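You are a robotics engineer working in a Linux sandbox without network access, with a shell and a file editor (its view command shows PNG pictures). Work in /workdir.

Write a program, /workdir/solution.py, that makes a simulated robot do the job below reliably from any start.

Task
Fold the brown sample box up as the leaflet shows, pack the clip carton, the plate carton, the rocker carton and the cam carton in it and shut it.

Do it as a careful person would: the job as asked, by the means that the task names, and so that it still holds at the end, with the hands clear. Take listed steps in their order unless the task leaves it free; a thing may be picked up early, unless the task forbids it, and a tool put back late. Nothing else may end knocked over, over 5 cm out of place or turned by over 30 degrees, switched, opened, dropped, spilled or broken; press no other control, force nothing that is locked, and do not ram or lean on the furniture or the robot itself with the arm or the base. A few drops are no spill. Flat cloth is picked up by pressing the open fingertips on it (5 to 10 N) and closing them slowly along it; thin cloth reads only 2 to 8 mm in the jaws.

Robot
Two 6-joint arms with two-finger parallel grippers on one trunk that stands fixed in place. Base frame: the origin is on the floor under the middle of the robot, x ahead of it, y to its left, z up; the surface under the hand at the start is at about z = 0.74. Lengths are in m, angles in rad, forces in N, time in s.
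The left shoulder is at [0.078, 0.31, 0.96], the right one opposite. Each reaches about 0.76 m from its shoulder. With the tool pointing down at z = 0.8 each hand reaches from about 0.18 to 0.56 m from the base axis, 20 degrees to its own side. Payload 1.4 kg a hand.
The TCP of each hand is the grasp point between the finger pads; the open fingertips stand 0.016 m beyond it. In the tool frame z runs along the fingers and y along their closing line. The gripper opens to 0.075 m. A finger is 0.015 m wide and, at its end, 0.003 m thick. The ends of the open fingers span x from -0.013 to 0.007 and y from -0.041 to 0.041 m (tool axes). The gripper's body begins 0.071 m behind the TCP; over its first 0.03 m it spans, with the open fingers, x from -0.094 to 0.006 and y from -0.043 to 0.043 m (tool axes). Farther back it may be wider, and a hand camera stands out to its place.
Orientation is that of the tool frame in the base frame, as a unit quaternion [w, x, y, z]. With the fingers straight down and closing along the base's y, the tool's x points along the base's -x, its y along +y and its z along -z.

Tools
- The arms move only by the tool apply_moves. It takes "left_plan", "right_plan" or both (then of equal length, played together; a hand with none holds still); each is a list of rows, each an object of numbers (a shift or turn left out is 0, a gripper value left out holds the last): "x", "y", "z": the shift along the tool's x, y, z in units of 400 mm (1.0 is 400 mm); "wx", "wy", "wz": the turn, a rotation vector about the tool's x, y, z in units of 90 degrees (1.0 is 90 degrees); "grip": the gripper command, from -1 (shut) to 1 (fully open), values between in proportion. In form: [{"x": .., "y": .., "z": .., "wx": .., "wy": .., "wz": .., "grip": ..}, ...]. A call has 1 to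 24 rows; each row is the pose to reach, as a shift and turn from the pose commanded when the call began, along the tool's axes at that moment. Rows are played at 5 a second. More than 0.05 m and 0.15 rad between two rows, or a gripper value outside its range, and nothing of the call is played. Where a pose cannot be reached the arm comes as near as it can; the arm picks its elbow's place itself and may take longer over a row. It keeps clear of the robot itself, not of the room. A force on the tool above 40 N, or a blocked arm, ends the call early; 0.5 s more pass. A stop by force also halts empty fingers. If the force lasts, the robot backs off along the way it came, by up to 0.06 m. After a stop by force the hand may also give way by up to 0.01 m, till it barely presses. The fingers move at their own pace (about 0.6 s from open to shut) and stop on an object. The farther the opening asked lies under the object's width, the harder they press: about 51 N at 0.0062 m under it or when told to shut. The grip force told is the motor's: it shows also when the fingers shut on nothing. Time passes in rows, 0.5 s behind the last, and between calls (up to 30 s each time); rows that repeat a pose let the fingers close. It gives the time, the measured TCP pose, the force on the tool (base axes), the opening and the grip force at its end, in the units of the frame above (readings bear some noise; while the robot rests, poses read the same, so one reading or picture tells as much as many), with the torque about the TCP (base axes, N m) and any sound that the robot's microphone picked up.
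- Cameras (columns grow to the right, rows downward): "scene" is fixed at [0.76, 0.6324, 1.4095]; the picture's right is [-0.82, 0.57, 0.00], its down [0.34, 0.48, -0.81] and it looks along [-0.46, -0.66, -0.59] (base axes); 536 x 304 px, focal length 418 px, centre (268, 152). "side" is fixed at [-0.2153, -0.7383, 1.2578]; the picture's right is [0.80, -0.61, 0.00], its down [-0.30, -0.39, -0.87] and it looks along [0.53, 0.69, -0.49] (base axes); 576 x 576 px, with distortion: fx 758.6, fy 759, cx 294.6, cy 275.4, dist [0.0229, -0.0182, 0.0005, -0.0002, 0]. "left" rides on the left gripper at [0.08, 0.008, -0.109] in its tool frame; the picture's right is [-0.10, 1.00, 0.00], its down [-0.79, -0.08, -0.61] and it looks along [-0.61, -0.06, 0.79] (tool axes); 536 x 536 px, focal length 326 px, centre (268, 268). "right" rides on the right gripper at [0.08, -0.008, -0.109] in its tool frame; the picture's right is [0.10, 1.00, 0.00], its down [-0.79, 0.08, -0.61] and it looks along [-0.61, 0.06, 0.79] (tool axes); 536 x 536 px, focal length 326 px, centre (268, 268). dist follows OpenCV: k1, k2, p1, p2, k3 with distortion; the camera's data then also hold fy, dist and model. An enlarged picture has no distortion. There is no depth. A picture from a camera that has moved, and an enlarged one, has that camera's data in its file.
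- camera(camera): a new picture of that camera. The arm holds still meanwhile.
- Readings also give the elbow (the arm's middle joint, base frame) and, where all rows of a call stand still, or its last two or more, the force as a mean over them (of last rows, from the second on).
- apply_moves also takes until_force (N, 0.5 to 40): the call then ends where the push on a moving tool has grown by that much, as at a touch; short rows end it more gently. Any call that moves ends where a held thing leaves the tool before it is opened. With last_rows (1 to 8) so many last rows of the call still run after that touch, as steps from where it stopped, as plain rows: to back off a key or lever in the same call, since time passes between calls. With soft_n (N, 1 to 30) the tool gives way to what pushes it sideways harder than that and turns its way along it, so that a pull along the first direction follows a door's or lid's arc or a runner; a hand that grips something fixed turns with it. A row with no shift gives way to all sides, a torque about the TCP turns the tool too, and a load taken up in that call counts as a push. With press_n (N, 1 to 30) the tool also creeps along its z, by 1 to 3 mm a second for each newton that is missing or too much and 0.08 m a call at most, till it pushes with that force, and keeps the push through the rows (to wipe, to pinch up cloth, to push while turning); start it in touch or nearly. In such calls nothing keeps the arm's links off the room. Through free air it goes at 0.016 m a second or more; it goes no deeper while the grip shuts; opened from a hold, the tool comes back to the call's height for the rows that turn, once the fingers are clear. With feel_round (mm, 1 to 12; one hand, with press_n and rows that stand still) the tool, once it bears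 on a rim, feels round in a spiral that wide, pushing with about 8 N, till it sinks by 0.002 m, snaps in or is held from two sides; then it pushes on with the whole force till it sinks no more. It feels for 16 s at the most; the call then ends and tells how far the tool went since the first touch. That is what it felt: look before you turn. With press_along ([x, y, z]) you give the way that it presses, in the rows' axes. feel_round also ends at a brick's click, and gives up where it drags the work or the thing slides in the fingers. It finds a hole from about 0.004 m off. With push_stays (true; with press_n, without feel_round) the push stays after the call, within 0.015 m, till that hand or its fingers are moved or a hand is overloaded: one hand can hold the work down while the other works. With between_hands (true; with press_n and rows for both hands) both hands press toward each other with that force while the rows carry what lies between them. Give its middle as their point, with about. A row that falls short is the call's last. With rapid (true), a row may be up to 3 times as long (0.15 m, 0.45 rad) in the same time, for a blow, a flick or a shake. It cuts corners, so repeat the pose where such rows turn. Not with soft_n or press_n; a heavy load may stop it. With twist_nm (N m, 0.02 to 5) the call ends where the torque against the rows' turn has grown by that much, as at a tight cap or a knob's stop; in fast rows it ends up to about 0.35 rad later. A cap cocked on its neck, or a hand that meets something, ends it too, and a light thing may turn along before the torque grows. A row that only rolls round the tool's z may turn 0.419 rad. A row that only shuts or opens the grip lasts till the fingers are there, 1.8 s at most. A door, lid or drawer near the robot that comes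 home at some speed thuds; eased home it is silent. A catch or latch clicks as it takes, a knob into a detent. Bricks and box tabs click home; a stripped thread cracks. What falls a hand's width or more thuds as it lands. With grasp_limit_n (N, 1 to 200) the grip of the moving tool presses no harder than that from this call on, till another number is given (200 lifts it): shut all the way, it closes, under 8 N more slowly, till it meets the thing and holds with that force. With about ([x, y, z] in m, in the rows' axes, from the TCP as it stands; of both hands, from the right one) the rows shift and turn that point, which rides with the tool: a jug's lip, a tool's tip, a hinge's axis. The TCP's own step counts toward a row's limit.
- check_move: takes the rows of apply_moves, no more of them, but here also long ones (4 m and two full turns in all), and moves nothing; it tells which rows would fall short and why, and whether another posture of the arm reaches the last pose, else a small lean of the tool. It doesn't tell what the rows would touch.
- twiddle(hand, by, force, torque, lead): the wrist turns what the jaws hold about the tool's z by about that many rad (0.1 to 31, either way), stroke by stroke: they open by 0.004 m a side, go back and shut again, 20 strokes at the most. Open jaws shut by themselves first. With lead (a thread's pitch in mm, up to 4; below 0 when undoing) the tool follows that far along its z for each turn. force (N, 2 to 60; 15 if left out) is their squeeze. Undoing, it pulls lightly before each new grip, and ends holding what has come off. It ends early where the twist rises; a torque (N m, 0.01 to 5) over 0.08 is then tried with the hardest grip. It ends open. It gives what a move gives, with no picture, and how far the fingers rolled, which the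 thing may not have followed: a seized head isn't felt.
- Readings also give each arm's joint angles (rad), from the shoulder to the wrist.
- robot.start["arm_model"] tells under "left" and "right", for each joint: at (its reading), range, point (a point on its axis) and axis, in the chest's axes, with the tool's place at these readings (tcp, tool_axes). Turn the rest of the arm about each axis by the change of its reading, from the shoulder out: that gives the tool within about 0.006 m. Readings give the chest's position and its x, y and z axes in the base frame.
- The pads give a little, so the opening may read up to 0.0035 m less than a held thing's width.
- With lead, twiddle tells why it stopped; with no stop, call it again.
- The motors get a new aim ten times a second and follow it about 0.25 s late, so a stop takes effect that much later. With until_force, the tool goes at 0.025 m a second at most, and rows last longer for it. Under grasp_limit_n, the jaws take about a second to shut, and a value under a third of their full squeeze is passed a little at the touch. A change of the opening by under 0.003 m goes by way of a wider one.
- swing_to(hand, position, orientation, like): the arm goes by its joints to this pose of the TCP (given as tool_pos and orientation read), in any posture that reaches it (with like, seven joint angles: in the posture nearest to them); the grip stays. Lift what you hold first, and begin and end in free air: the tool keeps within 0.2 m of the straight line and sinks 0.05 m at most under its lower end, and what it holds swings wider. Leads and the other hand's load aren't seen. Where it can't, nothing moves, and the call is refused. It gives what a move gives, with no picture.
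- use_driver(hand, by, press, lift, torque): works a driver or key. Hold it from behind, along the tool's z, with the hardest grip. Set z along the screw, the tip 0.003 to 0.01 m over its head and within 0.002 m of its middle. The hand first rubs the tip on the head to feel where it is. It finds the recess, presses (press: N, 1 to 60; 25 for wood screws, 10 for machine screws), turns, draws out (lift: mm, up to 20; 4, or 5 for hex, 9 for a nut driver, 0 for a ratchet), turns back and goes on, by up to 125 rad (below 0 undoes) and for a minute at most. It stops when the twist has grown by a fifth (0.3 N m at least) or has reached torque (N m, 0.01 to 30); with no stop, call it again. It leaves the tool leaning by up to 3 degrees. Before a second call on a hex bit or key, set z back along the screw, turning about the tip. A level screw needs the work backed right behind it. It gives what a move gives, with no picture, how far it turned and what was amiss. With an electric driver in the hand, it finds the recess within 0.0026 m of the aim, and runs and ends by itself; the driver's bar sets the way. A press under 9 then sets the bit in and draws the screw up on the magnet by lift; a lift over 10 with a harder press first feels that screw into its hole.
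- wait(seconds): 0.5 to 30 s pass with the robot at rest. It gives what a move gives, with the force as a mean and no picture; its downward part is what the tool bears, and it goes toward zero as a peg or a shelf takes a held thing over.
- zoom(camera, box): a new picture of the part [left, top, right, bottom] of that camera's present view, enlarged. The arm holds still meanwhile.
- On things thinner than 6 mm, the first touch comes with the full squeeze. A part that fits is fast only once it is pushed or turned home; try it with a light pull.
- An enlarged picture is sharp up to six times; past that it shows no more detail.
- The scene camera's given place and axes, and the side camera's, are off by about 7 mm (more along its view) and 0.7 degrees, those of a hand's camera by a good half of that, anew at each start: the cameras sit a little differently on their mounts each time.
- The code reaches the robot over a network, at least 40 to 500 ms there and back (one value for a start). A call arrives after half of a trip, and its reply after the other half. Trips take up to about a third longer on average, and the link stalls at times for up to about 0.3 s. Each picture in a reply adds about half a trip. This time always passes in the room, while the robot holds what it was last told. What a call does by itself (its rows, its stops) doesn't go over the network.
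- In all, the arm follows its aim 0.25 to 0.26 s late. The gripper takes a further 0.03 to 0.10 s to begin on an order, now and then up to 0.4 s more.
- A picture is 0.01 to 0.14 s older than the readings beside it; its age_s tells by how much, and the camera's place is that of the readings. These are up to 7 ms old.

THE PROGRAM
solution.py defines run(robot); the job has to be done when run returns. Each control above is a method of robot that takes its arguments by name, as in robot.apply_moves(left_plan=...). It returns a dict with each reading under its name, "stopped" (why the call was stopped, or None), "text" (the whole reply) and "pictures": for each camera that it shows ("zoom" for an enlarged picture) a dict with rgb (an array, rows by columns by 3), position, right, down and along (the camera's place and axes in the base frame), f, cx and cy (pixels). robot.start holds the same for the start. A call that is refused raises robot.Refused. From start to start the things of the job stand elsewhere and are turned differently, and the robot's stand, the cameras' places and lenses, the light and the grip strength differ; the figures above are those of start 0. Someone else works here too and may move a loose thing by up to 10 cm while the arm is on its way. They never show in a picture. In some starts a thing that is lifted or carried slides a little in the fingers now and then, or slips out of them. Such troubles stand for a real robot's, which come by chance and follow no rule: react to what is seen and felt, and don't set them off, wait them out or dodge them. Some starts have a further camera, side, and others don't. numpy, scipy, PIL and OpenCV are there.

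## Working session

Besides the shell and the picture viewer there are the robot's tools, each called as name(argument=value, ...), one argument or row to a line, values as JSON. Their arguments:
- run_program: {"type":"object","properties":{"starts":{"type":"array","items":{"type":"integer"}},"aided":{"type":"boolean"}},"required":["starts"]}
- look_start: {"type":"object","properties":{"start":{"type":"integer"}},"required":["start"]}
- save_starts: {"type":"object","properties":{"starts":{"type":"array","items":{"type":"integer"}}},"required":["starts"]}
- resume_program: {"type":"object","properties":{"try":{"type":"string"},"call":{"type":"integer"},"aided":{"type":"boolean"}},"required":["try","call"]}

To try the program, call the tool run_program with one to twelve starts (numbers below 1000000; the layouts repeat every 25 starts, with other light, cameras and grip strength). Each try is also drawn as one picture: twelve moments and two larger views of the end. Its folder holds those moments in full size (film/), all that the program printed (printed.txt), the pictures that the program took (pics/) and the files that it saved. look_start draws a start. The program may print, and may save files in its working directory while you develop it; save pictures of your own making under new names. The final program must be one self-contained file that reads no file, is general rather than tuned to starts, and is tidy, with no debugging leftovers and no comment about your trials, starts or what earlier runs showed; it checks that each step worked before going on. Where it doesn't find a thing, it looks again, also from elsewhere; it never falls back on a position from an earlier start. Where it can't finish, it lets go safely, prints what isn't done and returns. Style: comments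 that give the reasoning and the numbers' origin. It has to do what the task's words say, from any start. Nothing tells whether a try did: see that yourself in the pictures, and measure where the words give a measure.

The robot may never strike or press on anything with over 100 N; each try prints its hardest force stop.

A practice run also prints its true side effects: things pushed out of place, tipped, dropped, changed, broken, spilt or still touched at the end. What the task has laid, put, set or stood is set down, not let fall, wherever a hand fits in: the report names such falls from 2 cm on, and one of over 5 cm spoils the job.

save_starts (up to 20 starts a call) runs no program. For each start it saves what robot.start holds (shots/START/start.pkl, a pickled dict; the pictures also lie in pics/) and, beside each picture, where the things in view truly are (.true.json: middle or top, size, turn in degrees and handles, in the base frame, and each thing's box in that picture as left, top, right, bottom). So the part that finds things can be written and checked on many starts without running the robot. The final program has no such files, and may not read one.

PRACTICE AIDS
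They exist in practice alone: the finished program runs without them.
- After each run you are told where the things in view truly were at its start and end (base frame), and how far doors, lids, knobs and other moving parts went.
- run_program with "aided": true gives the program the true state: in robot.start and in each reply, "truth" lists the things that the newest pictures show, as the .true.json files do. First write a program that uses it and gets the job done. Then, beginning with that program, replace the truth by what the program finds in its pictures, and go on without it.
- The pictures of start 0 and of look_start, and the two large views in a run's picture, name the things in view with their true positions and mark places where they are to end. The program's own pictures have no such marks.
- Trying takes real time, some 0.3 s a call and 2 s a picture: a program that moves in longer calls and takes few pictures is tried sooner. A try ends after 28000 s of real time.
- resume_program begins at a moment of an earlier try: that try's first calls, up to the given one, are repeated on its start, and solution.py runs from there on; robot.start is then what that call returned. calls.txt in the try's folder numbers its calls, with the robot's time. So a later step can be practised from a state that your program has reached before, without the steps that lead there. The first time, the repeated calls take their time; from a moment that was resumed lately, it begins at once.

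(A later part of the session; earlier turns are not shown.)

```bash
cd /workdir && cat src/20_box.py src/30_rig.py
```

```text
# ---------------------------------------------------------------- the box

# The blank as measured in the hand cameras' pictures, in mm. Its frame lies on the table under the middle
# of the base, with y toward the front wall and x toward the left side. A panel has a parent, the direction
# in which it leads away from its crease, where the crease and its far edge lie in that direction, and an outline.
Panel = namedtuple("Panel", "parent out crease edge outline")
CARD = 3.0
HALF_BASE, WALL, LID = 76.5, 45.0, 143.0


def make_panels():
    def both_halves(*half):
        return np.array(half + tuple((-x, y) for x, y in half[::-1]))

    panels = {
        "base": Panel(None, Y, 0, 0, both_halves((76.5, -76.5), (76.5, 76.5))),
        "front wall": Panel("base", Y, 76.5, 121.5, both_halves((76.5, 76.5), (78, 82), (78, 121.5))),
        "wall top": Panel("front wall", Y, 121.5, 128.5, both_halves((73.2, 121.5), (73.2, 128.5))),
        "inner wall": Panel("wall top", Y, 128.5, 170.5, both_halves(
            (73.2, 128.5), (70.5, 170.5), (59, 170.5), (57, 173.5), (27, 173.5), (25, 170.5))),
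        "back wall": Panel("base", -Y, 76.5, 121.5, both_halves((76.5, -121.5), (76.5, -76.5))),
        "lid": Panel("back wall", -Y, 121.5, 264.5, both_halves((72.3, -264.5), (72.3, -121.5))),
        "lid flap": Panel("lid", -Y, 264.5, 301, both_halves((55.7, -301), (67.3, -264.5))),
    }
    for name, s in (("left", 1), ("right", -1)):
        def mirrored(*corners):
            return (np.array(corners) * (s, 1))[::s]

        side = name + " side"
        panels[side] = Panel("base", s * X, 76.5, 121.5, mirrored(
            (76.5, -73.5), (121.5, -73.5), (121.5, 73.5), (76.5, 73.5)))
        panels[name + " front ear"] = Panel(side, Y, 73.5, 131.5, mirrored(
            (79.6, 73.5), (119.5, 73.5), (119.5, 110.6), (110, 131.5), (79.6, 131.5)))
        panels[name + " back ear"] = Panel(side, -Y, 73.5, 125, mirrored(
            (79.6, -73.5), (79.6, -125), (110, -125), (119.5, -105.5), (119.5, -73.5)))
        panels[name + " lid wing"] = Panel("lid", s * X, 72.3, 109.3, mirrored(
            (72.3, -257.3), (109.3, -243.3), (109.3, -168.5), (102, -155.5), (94, -142), (87.7, -134.8),
            (80.5, -129.7), (72.3, -128)))
    return panels


PANELS = make_panels()
FLAT = dict.fromkeys(PANELS, 0.0)


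def panel_poses(folds):
    """For each panel, the pose that takes it from the flat blank to where these fold angles put it."""
    poses = {None: np.eye(4)}
    for name, panel in PANELS.items():
        hinge = (panel.out * panel.crease + Z * CARD / 2) * MM
        axis = np.array([panel.out[1], -panel.out[0], 0])
        poses[name] = poses[panel.parent] @ turned(hinge, axis * folds[name] * DEG)
    del poses[None]
    return poses


def box_distance(points, folds):
    """How far points in the box frame lie from the panels that stand up."""
    distance = np.full(points.shape[:-1], 1.0)
    for name, T in panel_poses(folds).items():
        if T[2, 2] < cos(8):
            outline = PANELS[name].outline
            low, high = np.r_[outline.min(0), 0] * MM, np.r_[outline.max(0), CARD] * MM
            distance = np.minimum(distance, block_distance(apply(inv(T), points), low, high))
    return distance


def slab(outline, low, high):
    """The corners (m) of a plate with this outline (mm), first its lower face and then its upper one."""
    return np.array([np.c_[outline, np.full(len(outline), z)] for z in (low, high)]) * MM


SLABS = {name: slab(panel.outline, 0, CARD) for name, panel in PANELS.items()}


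def edge_points(corners):
    """Points about 5 mm apart along a slab's edges, each with a second one a little farther along its edge."""
    pairs = []
    for a, b in zip(corners.reshape(-1, 3), np.roll(corners, -1, 1).reshape(-1, 3)):
        n = int(np.linalg.norm(b - a) / 0.005)
        pairs += [a + (i + 0.5) / n * (b - a) + np.outer((0, MM), unit(b - a)) for i in range(n)]
    return np.array(pairs)


EDGES = {name: edge_points(corners) for name, corners in SLABS.items()}


def folded(box, folds, points=SLABS):
    """Each panel's corners, or other points of it, as they lie in the room."""
    return [apply(box @ T, points[name].reshape(-1, 3)) for name, T in panel_poses(folds).items()]


CARTON = np.array([54.0, 42.0, 20.0])
SLOTS = ((-32, -32), (32, -32), (32, 22), (-32, 22))  # they leave room for the fingers, the wings and the flap
CARTON_CORNERS = slab(np.array([(1, 1), (1, -1), (-1, -1), (-1, 1)]) * CARTON[:2] / 2, 0, CARTON[2]).reshape(-1, 3)


def carton_distance(centres, radii, carton):
    return block_distance(apply(inv(carton), centres), CARTON_CORNERS.min(0), CARTON_CORNERS.max(0)) - radii


# ---------------------------------------------------------------- driving the arms

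# One pose of a motion: the tool's pose, the opening expected and the one asked for (mm), and the force
# that the hand is to push with (N) at a point of the tool.
Key = namedtuple("Key", "T gap grip force at")


def key(R, point, place, gap, grip=None, force=(0, 0, 0), at=None):
    """The tool turned by R, with its point (mm, tool frame) at a place (mm)."""
    T = pose(R, (np.asarray(place, float) - R @ point) * MM)
    return Key(T, gap, gap if grip is None else grip, np.asarray(force, float),
               np.asarray(point if at is None else at, float) * MM)


def stacked(keys):
    """Many keys as one whose fields are arrays."""
    return Key(*map(np.array, zip(*keys)))


def raised(k, height):
    """A key lifted by so many mm, with no force."""
    return k._replace(T=pose(p=Z * height * MM) @ k.T, force=np.zeros(3))


def facing(camera_side, lean=0.0, toward=None):
    """Tool axes with the fingers down and the camera toward a bearing, the hand leaning toward another."""
    x = heading(camera_side)
    tipped = rot(np.cross(Z, heading(camera_side if toward is None else toward)) * lean * DEG)
    return tipped @ np.array([x, np.cross(-Z, x), -Z]).T


def lowest_corner(R, gap):
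    corners = np.array([(x, s * (gap / 2 + 1.5), TIP) for x in (-7, 7) for s in (-1, 1)])
    weights = np.exp(-(corners @ R[2] - (corners @ R[2]).min()))
    return weights @ corners / weights.sum()


# An arm's errors, in rad and m. Rows: the joints' offsets, their sag per N m of load, the pose of the arm's stand,
# and that of the camera's mount. This type of arm leans back by a degree, and its wrist's joints are the soft ones.
USUAL_ERRORS = np.array([[0] * 6, [0, 0.6, 0.4, 8, 15, 15], [0, -18, 0, 0, 0, -1], [0] * 6]) / 1000
ERROR_SPREAD = np.array([[6, 16, 16, 36, 30, 40], [1, 1, 2, 5, 15, 70], [8, 6, 4, 2, 2, 2.5], [7, 6, 6, 3, 3, 6]]) / 1000


class Arm:
    """What is known of one arm: its last command, and how its true pose differs from the one it reads."""

    def __init__(self, side, start):
        self.side = side
        # The readings count some of the left arm's joints the other way, and have a dummy in third place.
        self.signs = np.array((-1, 1, 1, 1, -1, -1) if side == "left" else (1,) * 6)
        self.zeros = np.array((0, 0, 0, 0, math.pi / 2, 0))
        self.home = joints_for(side, pose(facing(180), ARM_BASE[side] + (0.3, 0, -0.11)))
        self.set_errors(USUAL_ERRORS)
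        self.read(start)
        self.command, self.grip = self.reading, self.gap
        picture = start["pictures"][side]
        axes = rot(rotvec(np.array([picture["right"], picture["down"], picture["along"]]).T))
        self.mount = inv(self.reading) @ pose(axes, picture["position"])
        self.focal, self.centre = picture["f"], np.array([picture["cx"], picture["cy"]]) - 0.5

    def read(self, reply):
        if self.side + "_joint angles" in reply:
            self.q = (np.delete(reply[self.side + "_joint angles"], 2) - self.zeros) * self.signs
            self.reading = chain(self.side, self.q)[2]
            self.gap = reply[self.side + "_opening"] / MM
            self.squeeze = reply[self.side + "_gripper_force"]
            self.force = np.array(reply[self.side + "_contact_force"])

    def set_errors(self, errors):
        """The stand's error counts from the home posture, where the robot's own readings are nearly right."""
        self.errors, self.stand = errors, np.eye(4)
        read, bent = chain(self.side, self.home)[2], self.true_pose(self.home)
        self.stand = pose(p=read[:3, 3]) @ nudge(errors[2]) @ pose(p=-bent[:3, 3])

    def true_pose(self, q):
        offset, sag = self.errors[:2]
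        return self.stand @ chain(self.side, q + offset + sag * weight_torques(self.side, q))[2]

    def camera_pose(self, q):
        return self.true_pose(q) @ self.mount @ nudge(self.errors[3])

    def project(self, camera, points):
        """Pixels and depths of points, seen from one pose of the hand's camera or from each of many."""
        local = (points - camera[..., None, :3, 3]) @ camera[..., :3, :3]
        return self.centre + self.focal * local[..., :2] / np.maximum(local[..., 2:], 0.01), local[..., 2]

    @property
    def pose(self):
        return self.true_pose(self.q)

    @property
    def balls(self):
        return balls(self.side, joints_for(self.side, self.pose), self.gap)

    def aim(self, frame, k):
        """The joint angles to command so that the tool truly takes a key and pushes as it says."""
        offset, sag = self.errors[:2]
        T = inv(self.stand) @ frame @ k.T
        q = joints_for(self.side, T)
        push = wind_up(self.side, q, k.force @ frame[:3, :3].T, dot(T[..., :3, :3], k.at[..., None, :]) + T[..., :3, 3])
        return q - offset - sag * weight_torques(self.side, q) + push


class Rig:
    """The robot's calls. Rows count from the commanded pose, so that pose is kept track of here."""

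    def __init__(self, robot):
        self.robot = robot
        self.arms = {side: Arm(side, robot.start) for side in SIDES}
        self.text = ""

    def call(self, name, **arguments):
        try:
            reply = getattr(self.robot, name)(**arguments)
        except self.robot.Refused as refusal:
            raise Setback(f"{name} was refused: {refusal}") from None
        for arm in self.arms.values():
            arm.read(reply)
        self.text = reply["text"]
        return reply

    def check(self, sides, reply):
        if reply["stopped"] or "out of reach" in reply["text"]:
            for arm in map(self.arms.get, sides):
                arm.command, arm.grip = arm.reading, min(arm.grip, arm.gap)
            raise Setback(reply["stopped"] or "a hand fell short")

    def swing(self, side, q):
        """Go through free air by the joints. The pose is absolute, which also rights the tracked command."""
        arm, T = self.arms[side], chain(side, q)[2]
        x, y, z, w = Rotation.from_matrix(T[:3, :3]).as_quat().tolist()
        reply = self.call("swing_to", hand=side, position=T[:3, 3].tolist(), orientation=[w, x, y, z],
                          like=np.insert(q * arm.signs + arm.zeros, 2, 0).tolist())
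        arm.command = T
        self.check([side], reply)

    def play(self, targets, pace, **options):
        """Take one hand or both through commanded poses with their openings, at most pace mm a row."""
        def rows_needed(A, a, B, b):
            distance, angle = apart(A, B)
            return math.ceil(max(distance / MM / pace, angle / 0.12, abs(b - a) / pace / 2, 1))

        def row(arm, T, grip):
            D = inv(arm.command) @ T
            numbers = np.r_[D[:3, 3] / 0.4, rotvec(D[:3, :3]) / (90 * DEG), np.clip(2 * grip / FULL_GAP - 1, -1, 1)]
            return dict(zip(("x", "y", "z", "wx", "wy", "wz", "grip"), numbers.tolist()))

        arms, moments = [self.arms[side] for side in targets], []
        stops = [[(arm.command, arm.grip) for arm in arms], *zip(*targets.values())]
        for before, after in zip(stops, stops[1:]):
            legs = [(*a, *b) for a, b in zip(before, after)]
            n = max(rows_needed(*leg) for leg in legs)
            moments += [[(blend(A, B, i / n), a + (b - a) * i / n) for A, a, B, b in legs] for i in range(1, n + 1)]
        for first in range(0, len(moments), 24):
            tracks = dict(zip(arms, zip(*moments[first:first + 24])))
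            plans = {arm.side + "_plan": [row(arm, *stop) for stop in track] for arm, track in tracks.items()}
            reply = self.call("apply_moves", **plans, **options)
            for arm, track in tracks.items():
                arm.command, arm.grip = track[-1]
            self.check(targets, reply)

    def go(self, frame, keys, pace=25, **options):
        """Take each hand that is named through its keys."""
        targets = {side: [(chain(side, self.arms[side].aim(frame, k))[2], k.grip) for k in own] for side, own in keys.items()}
        self.play(targets, pace, **options)

    def set_grip(self, side, grip):
        arm = self.arms[side]
        if abs(arm.grip - grip) > 3:
            self.play({side: [(arm.command, grip)]}, 40)
```

```bash
cd /workdir && cat src/40_plan.py
```

```text
# ---------------------------------------------------------------- planning

BEAM = np.array([[-0.2, -0.45, 0.79], [0.16, 0.45, 0.865]])  # the crossbeam that the arms stand on
ROOM_NEEDED, ROOM_WANTED = 0.006, 0.03
ROOM_PER_RAD = 0.2  # to weigh a joint's room to its limit against a distance

BULK = np.r_[0, 9, 10, 14, 23, 24, FINGERS.stop:len(RADII) - 1]  # the balls that matter between the arms

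# One way to do a step: its keys by phase, and how much less it is liked (in m of room).
Way = namedtuple("Way", "phases dislike")
# What the other hand does meanwhile: its choice of ways to press, during which phases, and the box's shape then.
Help = namedtuple("Help", "choice phases folds")
Plan = namedtuple("Plan", "cost room side way helps")
NO_PLAN = Plan(np.inf, -1.0, None, None, [])
Rated = namedtuple("Rated", "ways cost room balls")


def outline_of(way):
    """A few keys that stand for the whole motion, each with the name of its phase."""
    return [(phase, keys[i]) for phase, keys in way.phases.items() for i in sorted({0, len(keys) // 2, len(keys) - 1})]


class Choice:
    """Ways to do the same thing, with the keys that outline them in one array."""

    def __init__(self, ways):
        self.ways, self.dislike = ways, np.array([way.dislike for way in ways])
        self.keys = stacked([stacked([k for _, k in outline_of(way)]) for way in ways])


def between(a, b):
    """The least distance between two arms, for each row of poses of the first against all poses of the second."""
    a, b, radii = a[..., BULK, :], b[..., BULK, :].reshape(-1, 3), RADII[BULK]
    d = (cdist(a.reshape(-1, 3), b) - np.tile(radii, len(b) // len(radii))).min(1)
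    return (d.reshape(a.shape[:-1]) - radii).reshape(len(a), -1).min(1)


def tightness(room):
    return np.maximum(ROOM_WANTED - room, 0) ** 2 / ROOM_WANTED + (room < ROOM_NEEDED) * 0.2


def pressing(R, point, place, press, dislike, coming_from=None):
    """The way to press down with the fingertips. The jaws stay ajar, or they would count as gripping."""
    down = key(R, point, place, 4, force=-press * Z)
    coming_from = Z / 2 - R[:, 2] if coming_from is None else coming_from
    above = down._replace(T=pose(p=coming_from * (65 - place[2] * 2 / 3) * MM) @ down.T, force=np.zeros(3))
    return Way({"above": [above], "down": [down]}, dislike)


@functools.lru_cache
def pins(spots, press=22, leans=(18, 32, 44)):
    """Ways to pin the blank at one of these spots. 22 N withstand 10 N sideways."""
    ways = []
    for camera_side in range(0, 360, 45):
        for lean, toward in [(0, 0), *itertools.product(leans, range(0, 360, 30))]:
            R = facing(camera_side, lean, toward)
            ways += [pressing(R, lowest_corner(R, 4), spot, press, lean * 1e-4) for spot in spots]
    return Choice(ways)


class Planner:
    """Chooses among ways by the room that they leave to the joints' limits and to all that is in the way."""

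    def __init__(self, arms, scene):
        self.arms, self.scene = arms, scene

    def static_room(self, side, centres):
        hand, r = centres[..., :-5, :], RADII[:-5]
        own = np.linalg.norm(hand[..., None, :] - centres[..., None, -2:, :], axis=-1).min(-1) - RADII[-1]
        stand = block_distance(hand, ARM_BASE[side] - 0.1 * Z, ARM_BASE[side] + 0.02 * Z) - 0.065
        room = np.minimum.reduce([own, stand, block_distance(hand, *BEAM), self.scene.ground.distance(hand)]) - r
        return np.minimum(room.min(-1), (hand[..., 2] - r - TABLE - 0.01)[..., BEHIND_FINGERS].min(-1))

    def rate(self, choice, side, step, box, folds, part):
        """Those ways that one hand can take. Only this part of its balls has to keep off the box."""
        arm, frames = self.arms[side], box @ step.moves
        T = frames[:, None] @ choice.keys.T[:, None]  # by way, frame and key
        q = joints_for(side, T)
        limits = joint_room(q - arm.errors[0])
        fit = np.flatnonzero(limits.min((1, 2)) > 0)
        if not len(fit):
            return Rated([], [], [], [])
        T, keys = T[fit], Key(*(field[fit] for field in choice.keys))
        aims, gaps = np.stack([arm.aim(frame, keys) for frame in frames], 1), keys.gap[:, None]
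        centres = balls(side, q[fit], gaps)
        boxes = frames if step.name == "box" else [box] * len(frames)
        local = np.stack([apply(inv(B), centres[:, i, :, part]) for i, B in enumerate(boxes)], 1)
        tips = centres[..., (0, len(FINGER_BALLS)), :]
        rooms = [ROOM_PER_RAD * np.minimum(limits[fit], joint_room(aims)),
                 self.static_room(side, centres),
                 # The robot holds back from itself by the commanded pose, so that one needs room too.
                 block_distance(balls(side, aims, gaps), *BEAM) - RADII - 0.005,
                 3 * (box_distance(local, folds) - RADII[part]),  # the box's place is known best
                 np.where(tips[..., 2] < TABLE + 0.012, self.scene.ground.on_table(tips) - 0.005, 1)]
        rooms = np.array([room.reshape(len(fit), -1).min(1) for room in rooms])
        cost = tightness(rooms).sum(0) + choice.dislike[fit]
        for name, carton in self.scene.cartons.items():
            if name != step.name:
                cost += np.clip(0.006 - carton_distance(centres, RADII, carton).min((1, 2, 3)), 0, 0.015)
        order = [i for i in np.argsort(cost) if rooms[:, i].min() > 0]
        return Rated([choice.ways[i] for i in fit[order]], cost[order], rooms.min(0)[order], centres[order])

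    def plan(self, step, box):
        """The best way to do a step if the box lies so, with the other hand's part in it."""
        best = NO_PLAN
        for side in SIDES:
            own = self.rate(step.choice, side, step, box, step.folds, step.keeps_off)
            helpers = [self.rate(h.choice, OTHER[side], step, box, h.folds, slice(None)) for h in step.helps if own.ways]
            if not all(rated.ways for rated in helpers):
                continue
            for way, cost, room, centres in zip(*own):
                if cost + sum(rated.cost[0] for rated in helpers) > best.cost - 0.001:
                    break
                chosen = []
                for h, rated in zip(step.helps, helpers):
                    meanwhile = [h.phases is None or phase in h.phases for phase, _ in outline_of(way)]
                    gaps = np.min([between(rated.balls[:, i, -1], c[meanwhile]) for i, c in enumerate(centres)], 0) - 0.005
                    i = np.argmin(rated.cost + tightness(gaps))
                    cost, room = cost + rated.cost[i] + tightness(gaps[i]), min(room, rated.room[i], gaps[i])
                    chosen.append(rated.ways[i])
                if room > 0 and cost < best.cost:
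                    best = Plan(cost, room, side, way, chosen)
        return best

    def free_room(self, side, q, gap, alone=False):
        """The room of an arm that is to touch nothing; alone, if the other arm will make way."""
        centres = balls(side, q, gap)
        box = box_distance(apply(inv(self.scene.box), centres), self.scene.folds) - RADII
        above = (centres[..., 2] - RADII).min(-1) - TABLE - 0.03
        room = np.minimum.reduce([self.static_room(side, centres), box.min(-1), above])
        return room if alone else np.minimum(room, between(centres, self.arms[OTHER[side]].balls))

    def rests(self, side):
        """Postures high above the table, from the middle to the arm's own side."""
        s = 1 if side == "left" else -1
        poses = [pose(facing(180 + s * turn, lean), ARM_BASE[side] + reach * heading(s * turn) + height * Z)
                 for turn in (-35, -10, 15, 38, 60) for reach, height, lean in ((0.27, 0.0, 8), (0.36, 0.08, 25))]
        return joints_for(side, np.array(poses))

    def route(self, side, goal):
        """Postures to swing through to a goal: straight if that is clear, else by way of higher ones."""
        arm = self.arms[side]
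        start = arm.q

        def shifted(q, shift):
            return joints_for(side, pose(p=shift) @ chain(side, q)[2])

        def room(*stops):
            if any(joint_room(q) < 0.02 for q in stops[1:-1]):
                return -1.0
            legs = [np.linspace(a, b, 3 + int(np.abs(b - a).max() / 0.15)) for a, b in zip(stops, stops[1:])]
            return self.free_room(side, np.vstack([stops[0]] + legs), arm.gap).min()

        def way_out(q):
            """Short straight moves from a tight place toward more room."""
            stops = [q]
            while len(stops) < 4 and room(stops[-1]) < 0.03:
                tries = [shifted(stops[-1], 0.04 * unit(v)) for v in itertools.product((-1, 0, 1), (-1, 0, 1), (0.3, 1.5))]
                tries = [q for q in tries if joint_room(q) > 0.02 and room(stops[-1], q) > room(stops[-1]) - 0.001]
                if not tries:
                    break
                stops.append(max(tries, key=room))
            return stops

        enough = min(0.015, room(start) - 0.003, room(goal) - 0.003)
        for ends in (lambda q: [q], way_out):
            out, back = ends(start), ends(goal)[::-1]
            a, b = out[-1], back[0]
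            middles = [[]]
            for height in (0.05, 0.1, 0.16):
                middles += [[shifted((a + b) / 2, height * Z)], [shifted(a, height * Z), shifted(b, height * Z)]]
            for rest in sorted(self.rests(side), key=lambda q: abs(2 * q[0] - a[0] - b[0])):
                middles += [[rest], [np.r_[rest[:5], a[5]], np.r_[rest[:5], b[5]]]]
            for middle in middles:
                if room(a, *middle, b) >= max(enough, min(0.015, room(a) - 0.003, room(b) - 0.003)):
                    return out[1:] + middle + back
        return None
```

```bash
cd /workdir && cat src/50_steps.py
```

```text
# ---------------------------------------------------------------- the folding steps

def stays(bent):
    """Where a crease comes to rest after it was bent so far: it gives back 24 degrees and a good quarter of the rest."""
    return max(0.0, 0.73 * (bent - 24))


def jaw_axes(out, sense, tilt, lean):
    """Tool axes for jaws that close across a crease. out leads from the inner finger to the outer one; tilt
    raises the outer finger; lean turns the hand about the closing line, toward its camera."""
    y, z = sense * (out * cos(tilt) + Z * sin(tilt)), out * sin(tilt) - Z * cos(tilt)
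    return np.array([np.cross(y, z), y, z]).T @ rot(-Y * lean * DEG)


class Step:
    """A piece of work on the box: its folds before, those that change, the ways to do it and the help it needs."""

    moves = np.eye(4)[None]  # where the step takes its keys along to, in the box frame
    keeps_off = BEHIND_FINGERS  # the balls that must not meet the box

    def __init__(self, name, folds, result, choice, helps=()):
        self.name, self.folds, self.result, self.choice, self.helps = name, dict(folds), result, choice, helps

    def ways(self, *styles):
        return Choice([self.way(*style) for style in itertools.product(*styles)])


class Pinch(Step):
    """Bend a panel at the blank's rim with one hand.

    The inner fingertip pins the blank behind the crease while the outer one presses on the panel's edge.
    Tilting the hand about the inner tip then lifts the edge by friction. From a panel that already stands
    high enough, shutting the jaws goes on to fold it over. A flat panel takes three pinches.
    """

    PRESS = 22  # N; with less the inner tip slides

    def __init__(self, folds, name):
        panel, angle, crease = PANELS[name], max(0, folds[name]), PANELS[name].crease
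        if name == "inner wall":
            angle, crease = angle + folds["wall top"], PANELS["wall top"].crease
        self.out, self.length, self.angle = panel.out, panel.edge - crease, angle
        self.middle = panel.out * crease + (-205 * Y if "wing" in name else 0)
        self.rise = self.length * sin(angle)
        self.inset = min(31 if angle < 10 else 52, FULL_GAP - 5 - self.length * cos(angle))
        self.tilt = 30 if angle > 10 or self.length > 40 else 27
        # From a lower start the edge meets the rubber pad too squarely to slide along it.
        self.folding = angle > 29 and name != "inner wall"
        self.bent = self.tilt + self.span(self.tilt)[0]
        if self.folding:
            # Past 135 degrees a side's ears run into the flat walls; a short inset leaves the fingertip no lever.
            # The flap has to stay springy, since only its push on the inner wall keeps the lid shut.
            self.bent = 135 if "side" in name else 108 if "flap" in name else 125 if self.inset < 42 else 178
        ways = self.ways((1, -1), (0, 8, 16))
        super().__init__(name, folds, {name: min(90, stays(self.bent))}, ways)

    def span(self, tilt):
        """The angle between panel and closing line, and the opening, while the edge sticks to the finger."""
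        steep = math.asin(min(0.9, (self.rise + self.inset * sin(tilt)) / self.length)) / DEG
        steep = max(steep, self.angle)
        return steep, self.length * cos(steep) + self.inset * cos(tilt)

    def way(self, sense, lean):
        def at(tilt, gap, press=0, grip=None, pull=0, share=0, height=CARD):
            tip = np.array([7 if lean else 0, -sense * gap / 2, TIP])
            return key(jaw_axes(self.out, sense, tilt, lean), tip, self.middle - self.inset * self.out + height * Z,
                       gap, grip, -press * Z - pull * self.out, tip + share * sense * gap * Y)

        # At a flat panel the outer tip goes down onto the table, a card's thickness lower, and bears some of the press.
        low, share = (-2.3, 0.12) if self.angle < 10 else (0, 0)
        first, last = self.span(0)[1], self.span(self.tilt)[1]
        phases = {
            "above": [at(low, FULL_GAP, height=70)],
            "near": [at(low, FULL_GAP, height=max(15, self.rise + 10))],
            "press": [at(low, FULL_GAP), at(low, FULL_GAP, 6, share=share), at(low, FULL_GAP, self.PRESS, share=share)],
            "grip": [at(low, gap, self.PRESS, share=share) for gap in np.arange(70, first, -5)]
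            + [at(low, first, self.PRESS, first - 10, 3, share)] * 3,
            "lift": [at(tilt, self.span(tilt)[1], self.PRESS, self.span(tilt)[1] - 20, 5 - 5 * tilt / self.tilt)
                     for tilt in np.linspace(low + 5, self.tilt, 6)],
        }
        if self.folding:
            # Once the panel lies flat on the outer finger, that finger's tip goes round the crease with it.
            def beyond(angle, pull):
                radius = self.inset * sin(self.tilt)
                ahead, up = self.inset + radius * cos(angle), radius * sin(angle)
                gap = math.hypot(ahead, up)
                return at(math.atan2(up, ahead) / DEG, gap, self.PRESS, gap - 2, pull, -0.3 * cos(angle))

            shutting = np.linspace(last - 15, self.inset * cos(self.tilt), 4)
            fold = [at(self.tilt, gap, self.PRESS, gap - 3, 5) for gap in shutting]
            fold += [beyond(angle, 6 * sin(angle)) for angle in np.linspace(90 + self.tilt, self.bent, 5)]
            phases["fold"] = fold + fold[-1:] * 7 + [at(self.tilt, gap, self.PRESS) for gap in (last - 10, last, last + 5)]
        phases["open"] = [at(self.tilt, FULL_GAP, self.PRESS / 2)]
        phases["leave"] = [at(self.tilt, FULL_GAP, height=15), at(10, FULL_GAP, height=75)]
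        return Way(phases, lean * 4e-4)

    def run(self, hands):
        hands.go("near")
        hands.go("press", 5)
        # A flat edge needs a hard squeeze to stick to the finger; later on that would only shift the blank.
        hands.go("grip", 40, grasp_limit_n=18 if self.angle < 10 else 9)
        hands.go("lift", 40)
        if self.folding:
            hands.go("fold", 40, grasp_limit_n=20)
        hands.go("open", 6)
        hands.go("leave")


class Ear(Step):
    """Turn an ear in while the other hand pins the blank.

    A creased side is so limp that a push on its ear only tips it. So the jaws first shut on the ear askew,
    which breaks its crease and keeps the side upright. Then the outer finger sweeps it far round.
    """

    ASKEW, SWEPT, HEIGHT = 50, 125, 25

    def __init__(self, folds, name):
        panel = PANELS[name]
        self.along, self.across, self.length = panel.out, PANELS[panel.parent].out, panel.edge - panel.crease
        self.corner = (HALF_BASE + 1) * self.across + panel.crease * self.along + self.HEIGHT * Z
        self.slant = 36 * cos(folds[panel.parent]) * self.across
        self.angle = min(self.ASKEW, max(0, folds[name]))
        ways = self.ways((1, -1), (0, 15, 30))
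        spots = ((0, -150, CARD), (0, -210, CARD)) if self.along[1] > 0 else ((0, 150, CARD), (-40, 150, CARD))
        super().__init__(name, folds, {name: 88}, ways, [Help(pins(spots), None, folds)])

    def ray(self, angle):
        return self.along * cos(angle) - self.across * sin(angle)

    def way(self, sense, lean):
        # sense 1 has the fingers' straight edge toward the crease. At the height of the ear's top
        # their edges lie this far from their tip's corner, toward the crease:
        ray, R = self.ray, facing(bearing(-sense * self.ray(self.ASKEW)), lean)
        edge = 20 * math.tan(lean * DEG) if sense > 0 else 15 + 17 * math.tan((38 - lean) * DEG)
        grasp = self.length - (28 if sense > 0 else 9) + (edge if sense > 0 else 0)

        def at(place, gap, force=(0, 0, 0)):
            return key(R, (7, 0, TIP), self.corner + place, gap, force=force)

        def sweep(angle):
            radius = np.interp(angle, (self.ASKEW, 90), (grasp - edge, self.length - 22))
            finger = radius * ray(angle) + edge * ray(self.ASKEW) - CARD / 2 * ray(angle + 90)
            return at(finger + 35 * ray(self.ASKEW + 90), 70, 1.5 * ray(angle + 90))

        def nip(past, inside, outside, push=0):
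            """The fingers astride the side, so far from it, and so far past the ear's crease."""
            place = self.corner + (edge - past) * self.along + (outside - inside) / 2 * self.across
            return key(facing(bearing(-sense * self.along), lean), (7, 0, TIP), place, inside + outside,
                       force=-push * self.along)

        first = at(grasp * ray(self.angle) + self.slant, 56)
        turning = zip(np.linspace(self.angle, self.ASKEW, 6), np.linspace(1, 0, 6), (42, 30, 22, 14, 6, 0))
        gripping = [at(grasp * ray(angle) + part * self.slant, gap) for angle, part, gap in turning]
        behind, far = nip(-35, 34, 28), self.length - 20
        return Way({
            "above": [raised(first, 55)],
            "down": [first],
            "grip": gripping + gripping[-1:],
            "open": [sweep(self.ASKEW)],
            "sweep": [sweep(angle) for angle in (*np.linspace(self.ASKEW + 10, self.SWEPT, 7), self.SWEPT)],
            "hop": [sweep(90), raised(sweep(55), 5), raised(sweep(55), 40), raised(behind, 40), behind],
            "nip": [nip(0, 34, 28, 1), nip(far - 12, 30, 28, 2), nip(far - 4, 26, 2, 2), nip(far - 4, 24, 2, 2)],
            "shut": [nip(far, 16, 2, 1), nip(far, 10, 2)] + [nip(far, 6, 2)] * 6,
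            "leave": [nip(far - 12, 26, 1), nip(-12, 34, 1), nip(-12, 34, 28), raised(nip(-12, 34, 28), 55)],
        }, lean * (3e-4 if sense > 0 else 1e-4))

    def run(self, hands):
        hands.go("down", 15)
        hands.go("grip", grasp_limit_n=15)
        hands.go("open", 6)
        hands.go("sweep")
        hands.go("hop")
        hands.go("nip", 10)
        hands.go("shut")
        hands.go("leave")


class Roll(Step):
    """Raise the front wall, roll the inner wall over the ears and press it home, while the other hand pins the base.

    The shut fingers get under the inner wall's lifted edge and take it up. Then the jaws open, the
    inner tip pushing the inner wall down while the outer one backs the front wall, and shut on both.
    """

    def __init__(self, folds):
        self.wall = folds["front wall"]
        ways = self.ways((1, -1), (5, 15, 28), (-35, -25), (-40, 0, 40))
        result = {name: 90 for name in PANELS if "front" in name or "side" in name or name in ("wall top", "inner wall")}
        # The fingertips' long side lies across the wall's top, so that they can't miss it.
        styles = itertools.product((-130, -110, -90, -70, -50, 50, 70, 90, 110, 130), range(-45, 46, 15), (-60, 60))
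        seats = [pressing(facing(camera_side, lean, 0), (0, 0, TIP), (x, HALF_BASE - 5, WALL + 4), 30, abs(lean) * 2e-4)
                 for camera_side, lean, x in styles]
        helps = [Help(pins(((0, -30, CARD), (0, -15, CARD))), None, folds), Help(Choice(seats), ["held"], FLAT)]
        super().__init__("front wall", folds, result, ways, helps)

    def way(self, sense, lean, under, x):
        def at(ahead, height, tilt, gap=3, force=(0, 0), grip=None):
            return key(jaw_axes(Y, sense, tilt, lean), (7, -sense * gap / 2, TIP), (x, HALF_BASE + ahead, height),
                       gap, grip, (0, *force))

        def rising(angle, radius, push):
            return at(radius * cos(angle) + 4 * sin(angle), 2 + radius * sin(angle), under,
                      force=(-push * sin(angle) - cos(angle), push * cos(angle)))

        def rolled(angle, press, short=0, reach=36):
            """The inner tip on the inner wall, which points so far below the level; the outer tip stays put."""
            ahead, height = -4 - reach * cos(angle) - 4 * sin(angle), 54 - (reach + 4) * sin(angle)
            gap = math.hypot(2 - ahead, height - 20)
            return at(ahead, height, math.atan2(20 - height, max(2 - ahead, 25)) / DEG, gap, (0, -press), gap - short)

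        return Way({
            "above": [at(108, 70, under)],
            "down": [at(108, 4, under)],
            "raise": [at(87, 4, under)] + [rising(angle, 86 - angle / 7, 2.5) for angle in range(10, 91, 10)],
            "over": [at(-15, 74, under, 30, (-2, -1)), at(-34, 58, under, 50, (0, -4))],
            "tuck": [at(-38, 42, -30, 50, (0, -5))] * 2,
            "close": [rolled(30, 6), rolled(40, 7)],
            "push": [rolled(50, 8, 3), rolled(60, 8, 4), rolled(60, 8, 4)],
            "shut": [rolled(75, 8, 6), rolled(90, 8, 10), rolled(90, 8, 12), rolled(90, 8, 12)],
            "held": [at(-8.5, 22, 3, 10, (0, -4), 0)] * 2,
            "open": [at(-40, 22, 0, FULL_GAP)],
            "leave": [at(-40, 50, 0, FULL_GAP), at(-20, 100, 0, FULL_GAP)],
        }, abs(lean - 15) * 2e-4 + (under + 35) * 3e-4)

    def run(self, hands):
        hands.go("down")
        hands.go("raise", 10)
        hands.go("over", 8)
        hands.go("tuck", 5)
        hands.go("close", 4, grasp_limit_n=10)
        hands.go("push", 4, grasp_limit_n=25)
        hands.go("shut", 4, grasp_limit_n=200)
        hands.go("held", 4, grasp_limit_n=25)
        hands.press(1)
        hands.go("held", 4, grasp_limit_n=8)
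        hands.dismiss("open", "leave")
        hands.go("open", 6)
        hands.go("leave")


def lid_point(back, lid, along, inward=0.0):
    """Where a point lies (y, z in mm) that is so far along the lid from its crease and so far off its inner face."""
    total = back + lid
    return np.array([-HALF_BASE - WALL * cos(back) - along * cos(total) + inward * sin(total),
                     CARD / 2 + WALL * sin(back) + along * sin(total) + inward * cos(total)])


class LiftLid(Step):
    """Lift the lid by a wing, held so lightly that it swivels between the pads, so that it stays off the table."""

    UP = 68

    def __init__(self, folds):
        self.back = folds["back wall"]
        ways = self.ways((1, -1), (90, -90), (18, 30))
        helps = [Help(pins(((-30, 15, CARD), (30, 15, CARD))), None, {**folds, "back wall": self.UP + 5})]
        super().__init__("back wall", folds, {"back wall": 20}, ways, helps)

    def way(self, wing, camera_side, lean):
        def at(angle, gap, pull=0):
            R = facing(camera_side, lean * angle / self.UP, 90)
            return key(R, (0, 0, 8), (wing * 72.3, *lid_point(angle, 0, 95, 22)), gap, gap if gap > 3 else 0,
                       pull * (Z * cos(angle) + Y * sin(angle)))

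        return Way({
            "above": [raised(at(self.back, 45), 60)],
            "down": [at(self.back, 45)],
            "grip": [at(self.back, 3)] * 3,
            "lift": [at(angle, 3, 2) for angle in np.linspace(self.back + 5, self.UP, 9)] + [at(self.UP, 3, 2)] * 10,
            "lower": [at(angle, 3) for angle in np.linspace(self.UP - 8, 25, 4)],
            "open": [at(25, 45)],
            "leave": [raised(at(25, 45), 55)],
        }, lean * 2e-4)

    def run(self, hands):
        hands.go("down")
        hands.go("grip", 6, grasp_limit_n=10)
        hands.go("lift")
        hands.go("lower")
        hands.go("open", 10)
        hands.go("leave")


class Shut(Step):
    """Stand the back wall up and lay the lid over, its wings inside the sides and its flap inside the inner wall.

    The flap stands out too far to go in by itself. So while the rear fingertip takes the lid down,
    the front one curls the flap under until its edge is behind the inner wall.
    """

    ALONG = 109  # mm from the lid's crease to the rear fingertip

    def __init__(self, folds):
        self.back, self.lid, self.flap = folds["back wall"], folds["lid"], folds["lid flap"]
        pin = Help(pins(tuple((x, y + 3, CARD + CARTON[2]) for x, y in SLOTS[2:]), 15),
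                   ("above", "down", "raise", "over"), {**folds, "back wall": 90, "lid": 25})
        ways = self.ways((1, -1), (5, 20), (-35, 0, 35), (-40, -20))
        super().__init__("lid", folds, {"back wall": 90, "lid": 90, "lid flap": 85}, ways, [pin])

    def way(self, sense, lean, x, under):
        def cage(back, lid, push, depth=25, off=2, gap=60):
            """The lid's end with its flap loosely between the jaws, its edge on the rear finger's pad."""
            total = back + lid
            R = jaw_axes(-Y, sense, np.clip(total - 105, under, 0), lean)
            return key(R, (0, sense * (gap / 2 - off), TIP - depth), (x, *lid_point(back, lid, LID)), gap,
                       force=push * (Y * sin(total) + Z * cos(total)))

        def on_top(lid, press, gap, tilt=0, pull=0, along=self.ALONG):
            """The rear fingertip on the lid."""
            return key(jaw_axes(-Y, sense, tilt, lean), (7, sense * gap / 2, TIP), (x, *lid_point(90, lid, along, -2)),
                       gap, force=-press * Z - pull * Y)

        def roof(lid, flap, reach=30, press=1.5):
            """The front fingertip on the flap, too."""
            ahead, inward = LID - self.ALONG + reach * cos(flap) + 2 * sin(flap), 2 + reach * sin(flap) - 2 * cos(flap)
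            return on_top(lid, press, math.hypot(ahead, inward), math.atan2(inward, ahead) / DEG + lid - 90, 1.2)

        done = on_top(90, 0, 38, -15)
        return Way({
            "above": [raised(cage(self.back, self.lid, 0, -45, 15, FULL_GAP), 25)],
            "down": [cage(self.back, self.lid, 0, depth, 15, FULL_GAP) for depth in (-25, 25)],
            "raise": [cage(angle, self.lid, 1.3) for angle in np.linspace(self.back, 90, 9)],
            "over": [cage(90, 10, 1.8), cage(90, 18, 1.8, gap=66), on_top(24, 2, FULL_GAP, along=116)],
            "wings": [on_top(lid, 2, FULL_GAP, along=along) for lid, along in ((30, 114), (40, 112), (50, 110), (62, 109))],
            "flap": [roof(62, flap) for flap in np.linspace(self.flap, 108, 7)]
            + [roof(lid, 108) for lid in (62, 62, 66, 70, 73, 76)]
            + [roof(79, 106, 26, 2), roof(81, 104, 20, 2.5), roof(81, 102, 12, 2.5), on_top(82, 2.5, 38, -15)],
            "home": [on_top(90, 6, 38, -15)] * 5,
            "leave": [done, raised(done, 60), raised(on_top(90, 0, 38, along=30), 160)],
        }, lean * 2e-4 + abs(x) * 1e-4 + (under + 40) * 3e-4)

    def run(self, hands):
        for phase in ("down", "raise", "over"):
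            hands.go(phase, 15)
        hands.dismiss("wings", "flap", "home", "leave")
        hands.go("wings", 6, grasp_limit_n=15)
        hands.go("flap")
        hands.go("home", 6)
        hands.go("leave")


# ---------------------------------------------------------------- moving things

class Carry(Step):
    """Take a carton from one pose to another, both in the box frame."""

    def __init__(self, folds, name, source, target):
        self.source, self.target = source, target
        super().__init__(name, folds, {}, self.ways((0, 90, 180, 270), (0, 180), (-15, 0, 15, 30, 45)))

    def way(self, turn, flip, lean):
        width = CARTON[0 if turn % 180 else 1]

        def at(carton, yaw, gap, grip=None, press=0):
            return key(carton[:3, :3] @ facing(yaw, lean), (0, 0, TIP - 6), carton[:3, 3] / MM + 11 * Z, gap, grip, -press * Z)

        take, put = at(self.source, turn, width, 0), at(self.target, turn + flip, width, 0)
        wide, loose = at(self.source, turn, width + 20), at(self.target, turn + flip, width + 7)
        return Way({
            "above": [raised(wide, 70)],
            "down": [wide],
            "grip": [take] * 3,
            "lift": [raised(take, 75)],
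            "over": [raised(put, 75)],
            "lower": [raised(put, 8), at(self.target, turn + flip, width, 0, 2)],
            "open": [loose],
            "leave": [raised(loose, 70)],
        }, abs(lean) * 2e-4 + (0.015 if turn % 180 else 0))

    def run(self, hands):
        hands.go("down", 15)
        hands.go("grip", 6, grasp_limit_n=25)
        hands.go("lift", 15)
        hands.expect_gap(CARTON[1] - 5)
        hands.swing("over")
        hands.expect_gap(CARTON[1] - 5)
        hands.go("lower", 8)
        hands.go("open")
        hands.go("leave", 15)


class Drag(Step):
    """Draw a carton that is too far off to be gripped over the table, with the hand stretched out on its side."""

    keeps_off = slice(None)

    def __init__(self, folds, name, source, target, box):
        self.source, self.target, self.box = source, target, box
        self.moves = np.array([np.eye(4), target @ inv(source)])
        super().__init__(name, folds, {}, self.ways(SIDES, (-12, 0, 12), (-105, -85, -65, 65, 85, 105), (35, 48, 55, 60, 64)))

    def way(self, side, aside, camera_side, lean):
        home = bearing(apply(inv(self.box), ARM_BASE[side]) - self.source[:3, 3])
        R = facing(home + aside + camera_side, lean, home + aside)
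        # Pressed much farther ahead of its middle, the carton would tip up.
        return pressing(R, lowest_corner(R, 4), self.source[:3, 3] / MM + CARTON[2] * Z + 5 * heading(home), 4, lean * 1e-4, Z)

    def run(self, hands):
        hands.drag()


class Slide(Step):
    """Slide the blank over the table under a fingertip of each hand: the pads grip card twice as well as the table does."""

    keeps_off = slice(None)

    def __init__(self, folds, move):
        self.moves = np.array([np.eye(4), move])
        front, rear = ((40, 110), (-30, -90, -150, -215)) if folds["front wall"] < 15 else ((20, -25), (-150, -215))
        front, rear = (pins(tuple((0, y, CARD) for y in ys), 6) for ys in (front, rear))
        super().__init__("box", folds, {}, front, [Help(rear, None, folds)])

    def run(self, hands):
        hands.drag()


class Shift(Step):
    """Slide the locked tray over the table, held by one of its walls."""

    def __init__(self, folds, move):
        self.moves = np.array([np.eye(4), move])
        super().__init__("box", folds, {}, self.ways((Y, X, -X), (-35, 0, 35), (1, -1), (0, 15, 30)))

    def way(self, out, along, sense, lean):
        place = (HALF_BASE - 4 * out[1]) * out + along * np.cross(Z, out) + 27 * Z
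        wide, shut = (key(jaw_axes(out, sense, 0, lean), (0, 0, TIP), place, *gap) for gap in ((32,), (3 + 7 * out[1], 0)))
        return Way({"above": [raised(wide, 60)], "down": [wide], "grip": [shut] * 3, "leave": [wide, raised(wide, 60)]},
                   lean * 2e-4 + 0.02 * abs(out[0]))

    def run(self, hands):
        hands.go("down", 15)
        hands.go("grip", 6, grasp_limit_n=20)
        hands.take_along({hands.side: hands.plan.way.phases["grip"][0]})
        hands.go("leave", 10)


def next_fold(folds):
    """The leaflet's next step for a box that is folded so far; None once it is shut."""
    if folds["front wall"] < 80:
        for name in ("right side", "left side"):
            if folds[name] < 68:
                return Pinch(folds, name)
        for name in ("left back ear", "right back ear", "left front ear", "right front ear"):
            if folds[name] < 80:
                return Ear(folds, name)
        lifted = folds["front wall"] + folds["wall top"] + folds["inner wall"] > 24
        return Roll(folds) if lifted else Pinch(folds, "inner wall")
    if folds["lid"] < 30:
        for name, enough in (("right lid wing", 83), ("left lid wing", 83), ("lid flap", 48)):
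            if folds[name] < enough:
                return Pinch(folds, name)
    if folds["back wall"] < 12:
        return LiftLid(folds)
    return Shut(folds) if folds["back wall"] + folds["lid"] < 175 else None


def agenda(folds):
    """All the steps that are left, if each goes as planned."""
    step = next_fold(folds)
    return [step] + agenda({**folds, **step.result}) if step else []
```

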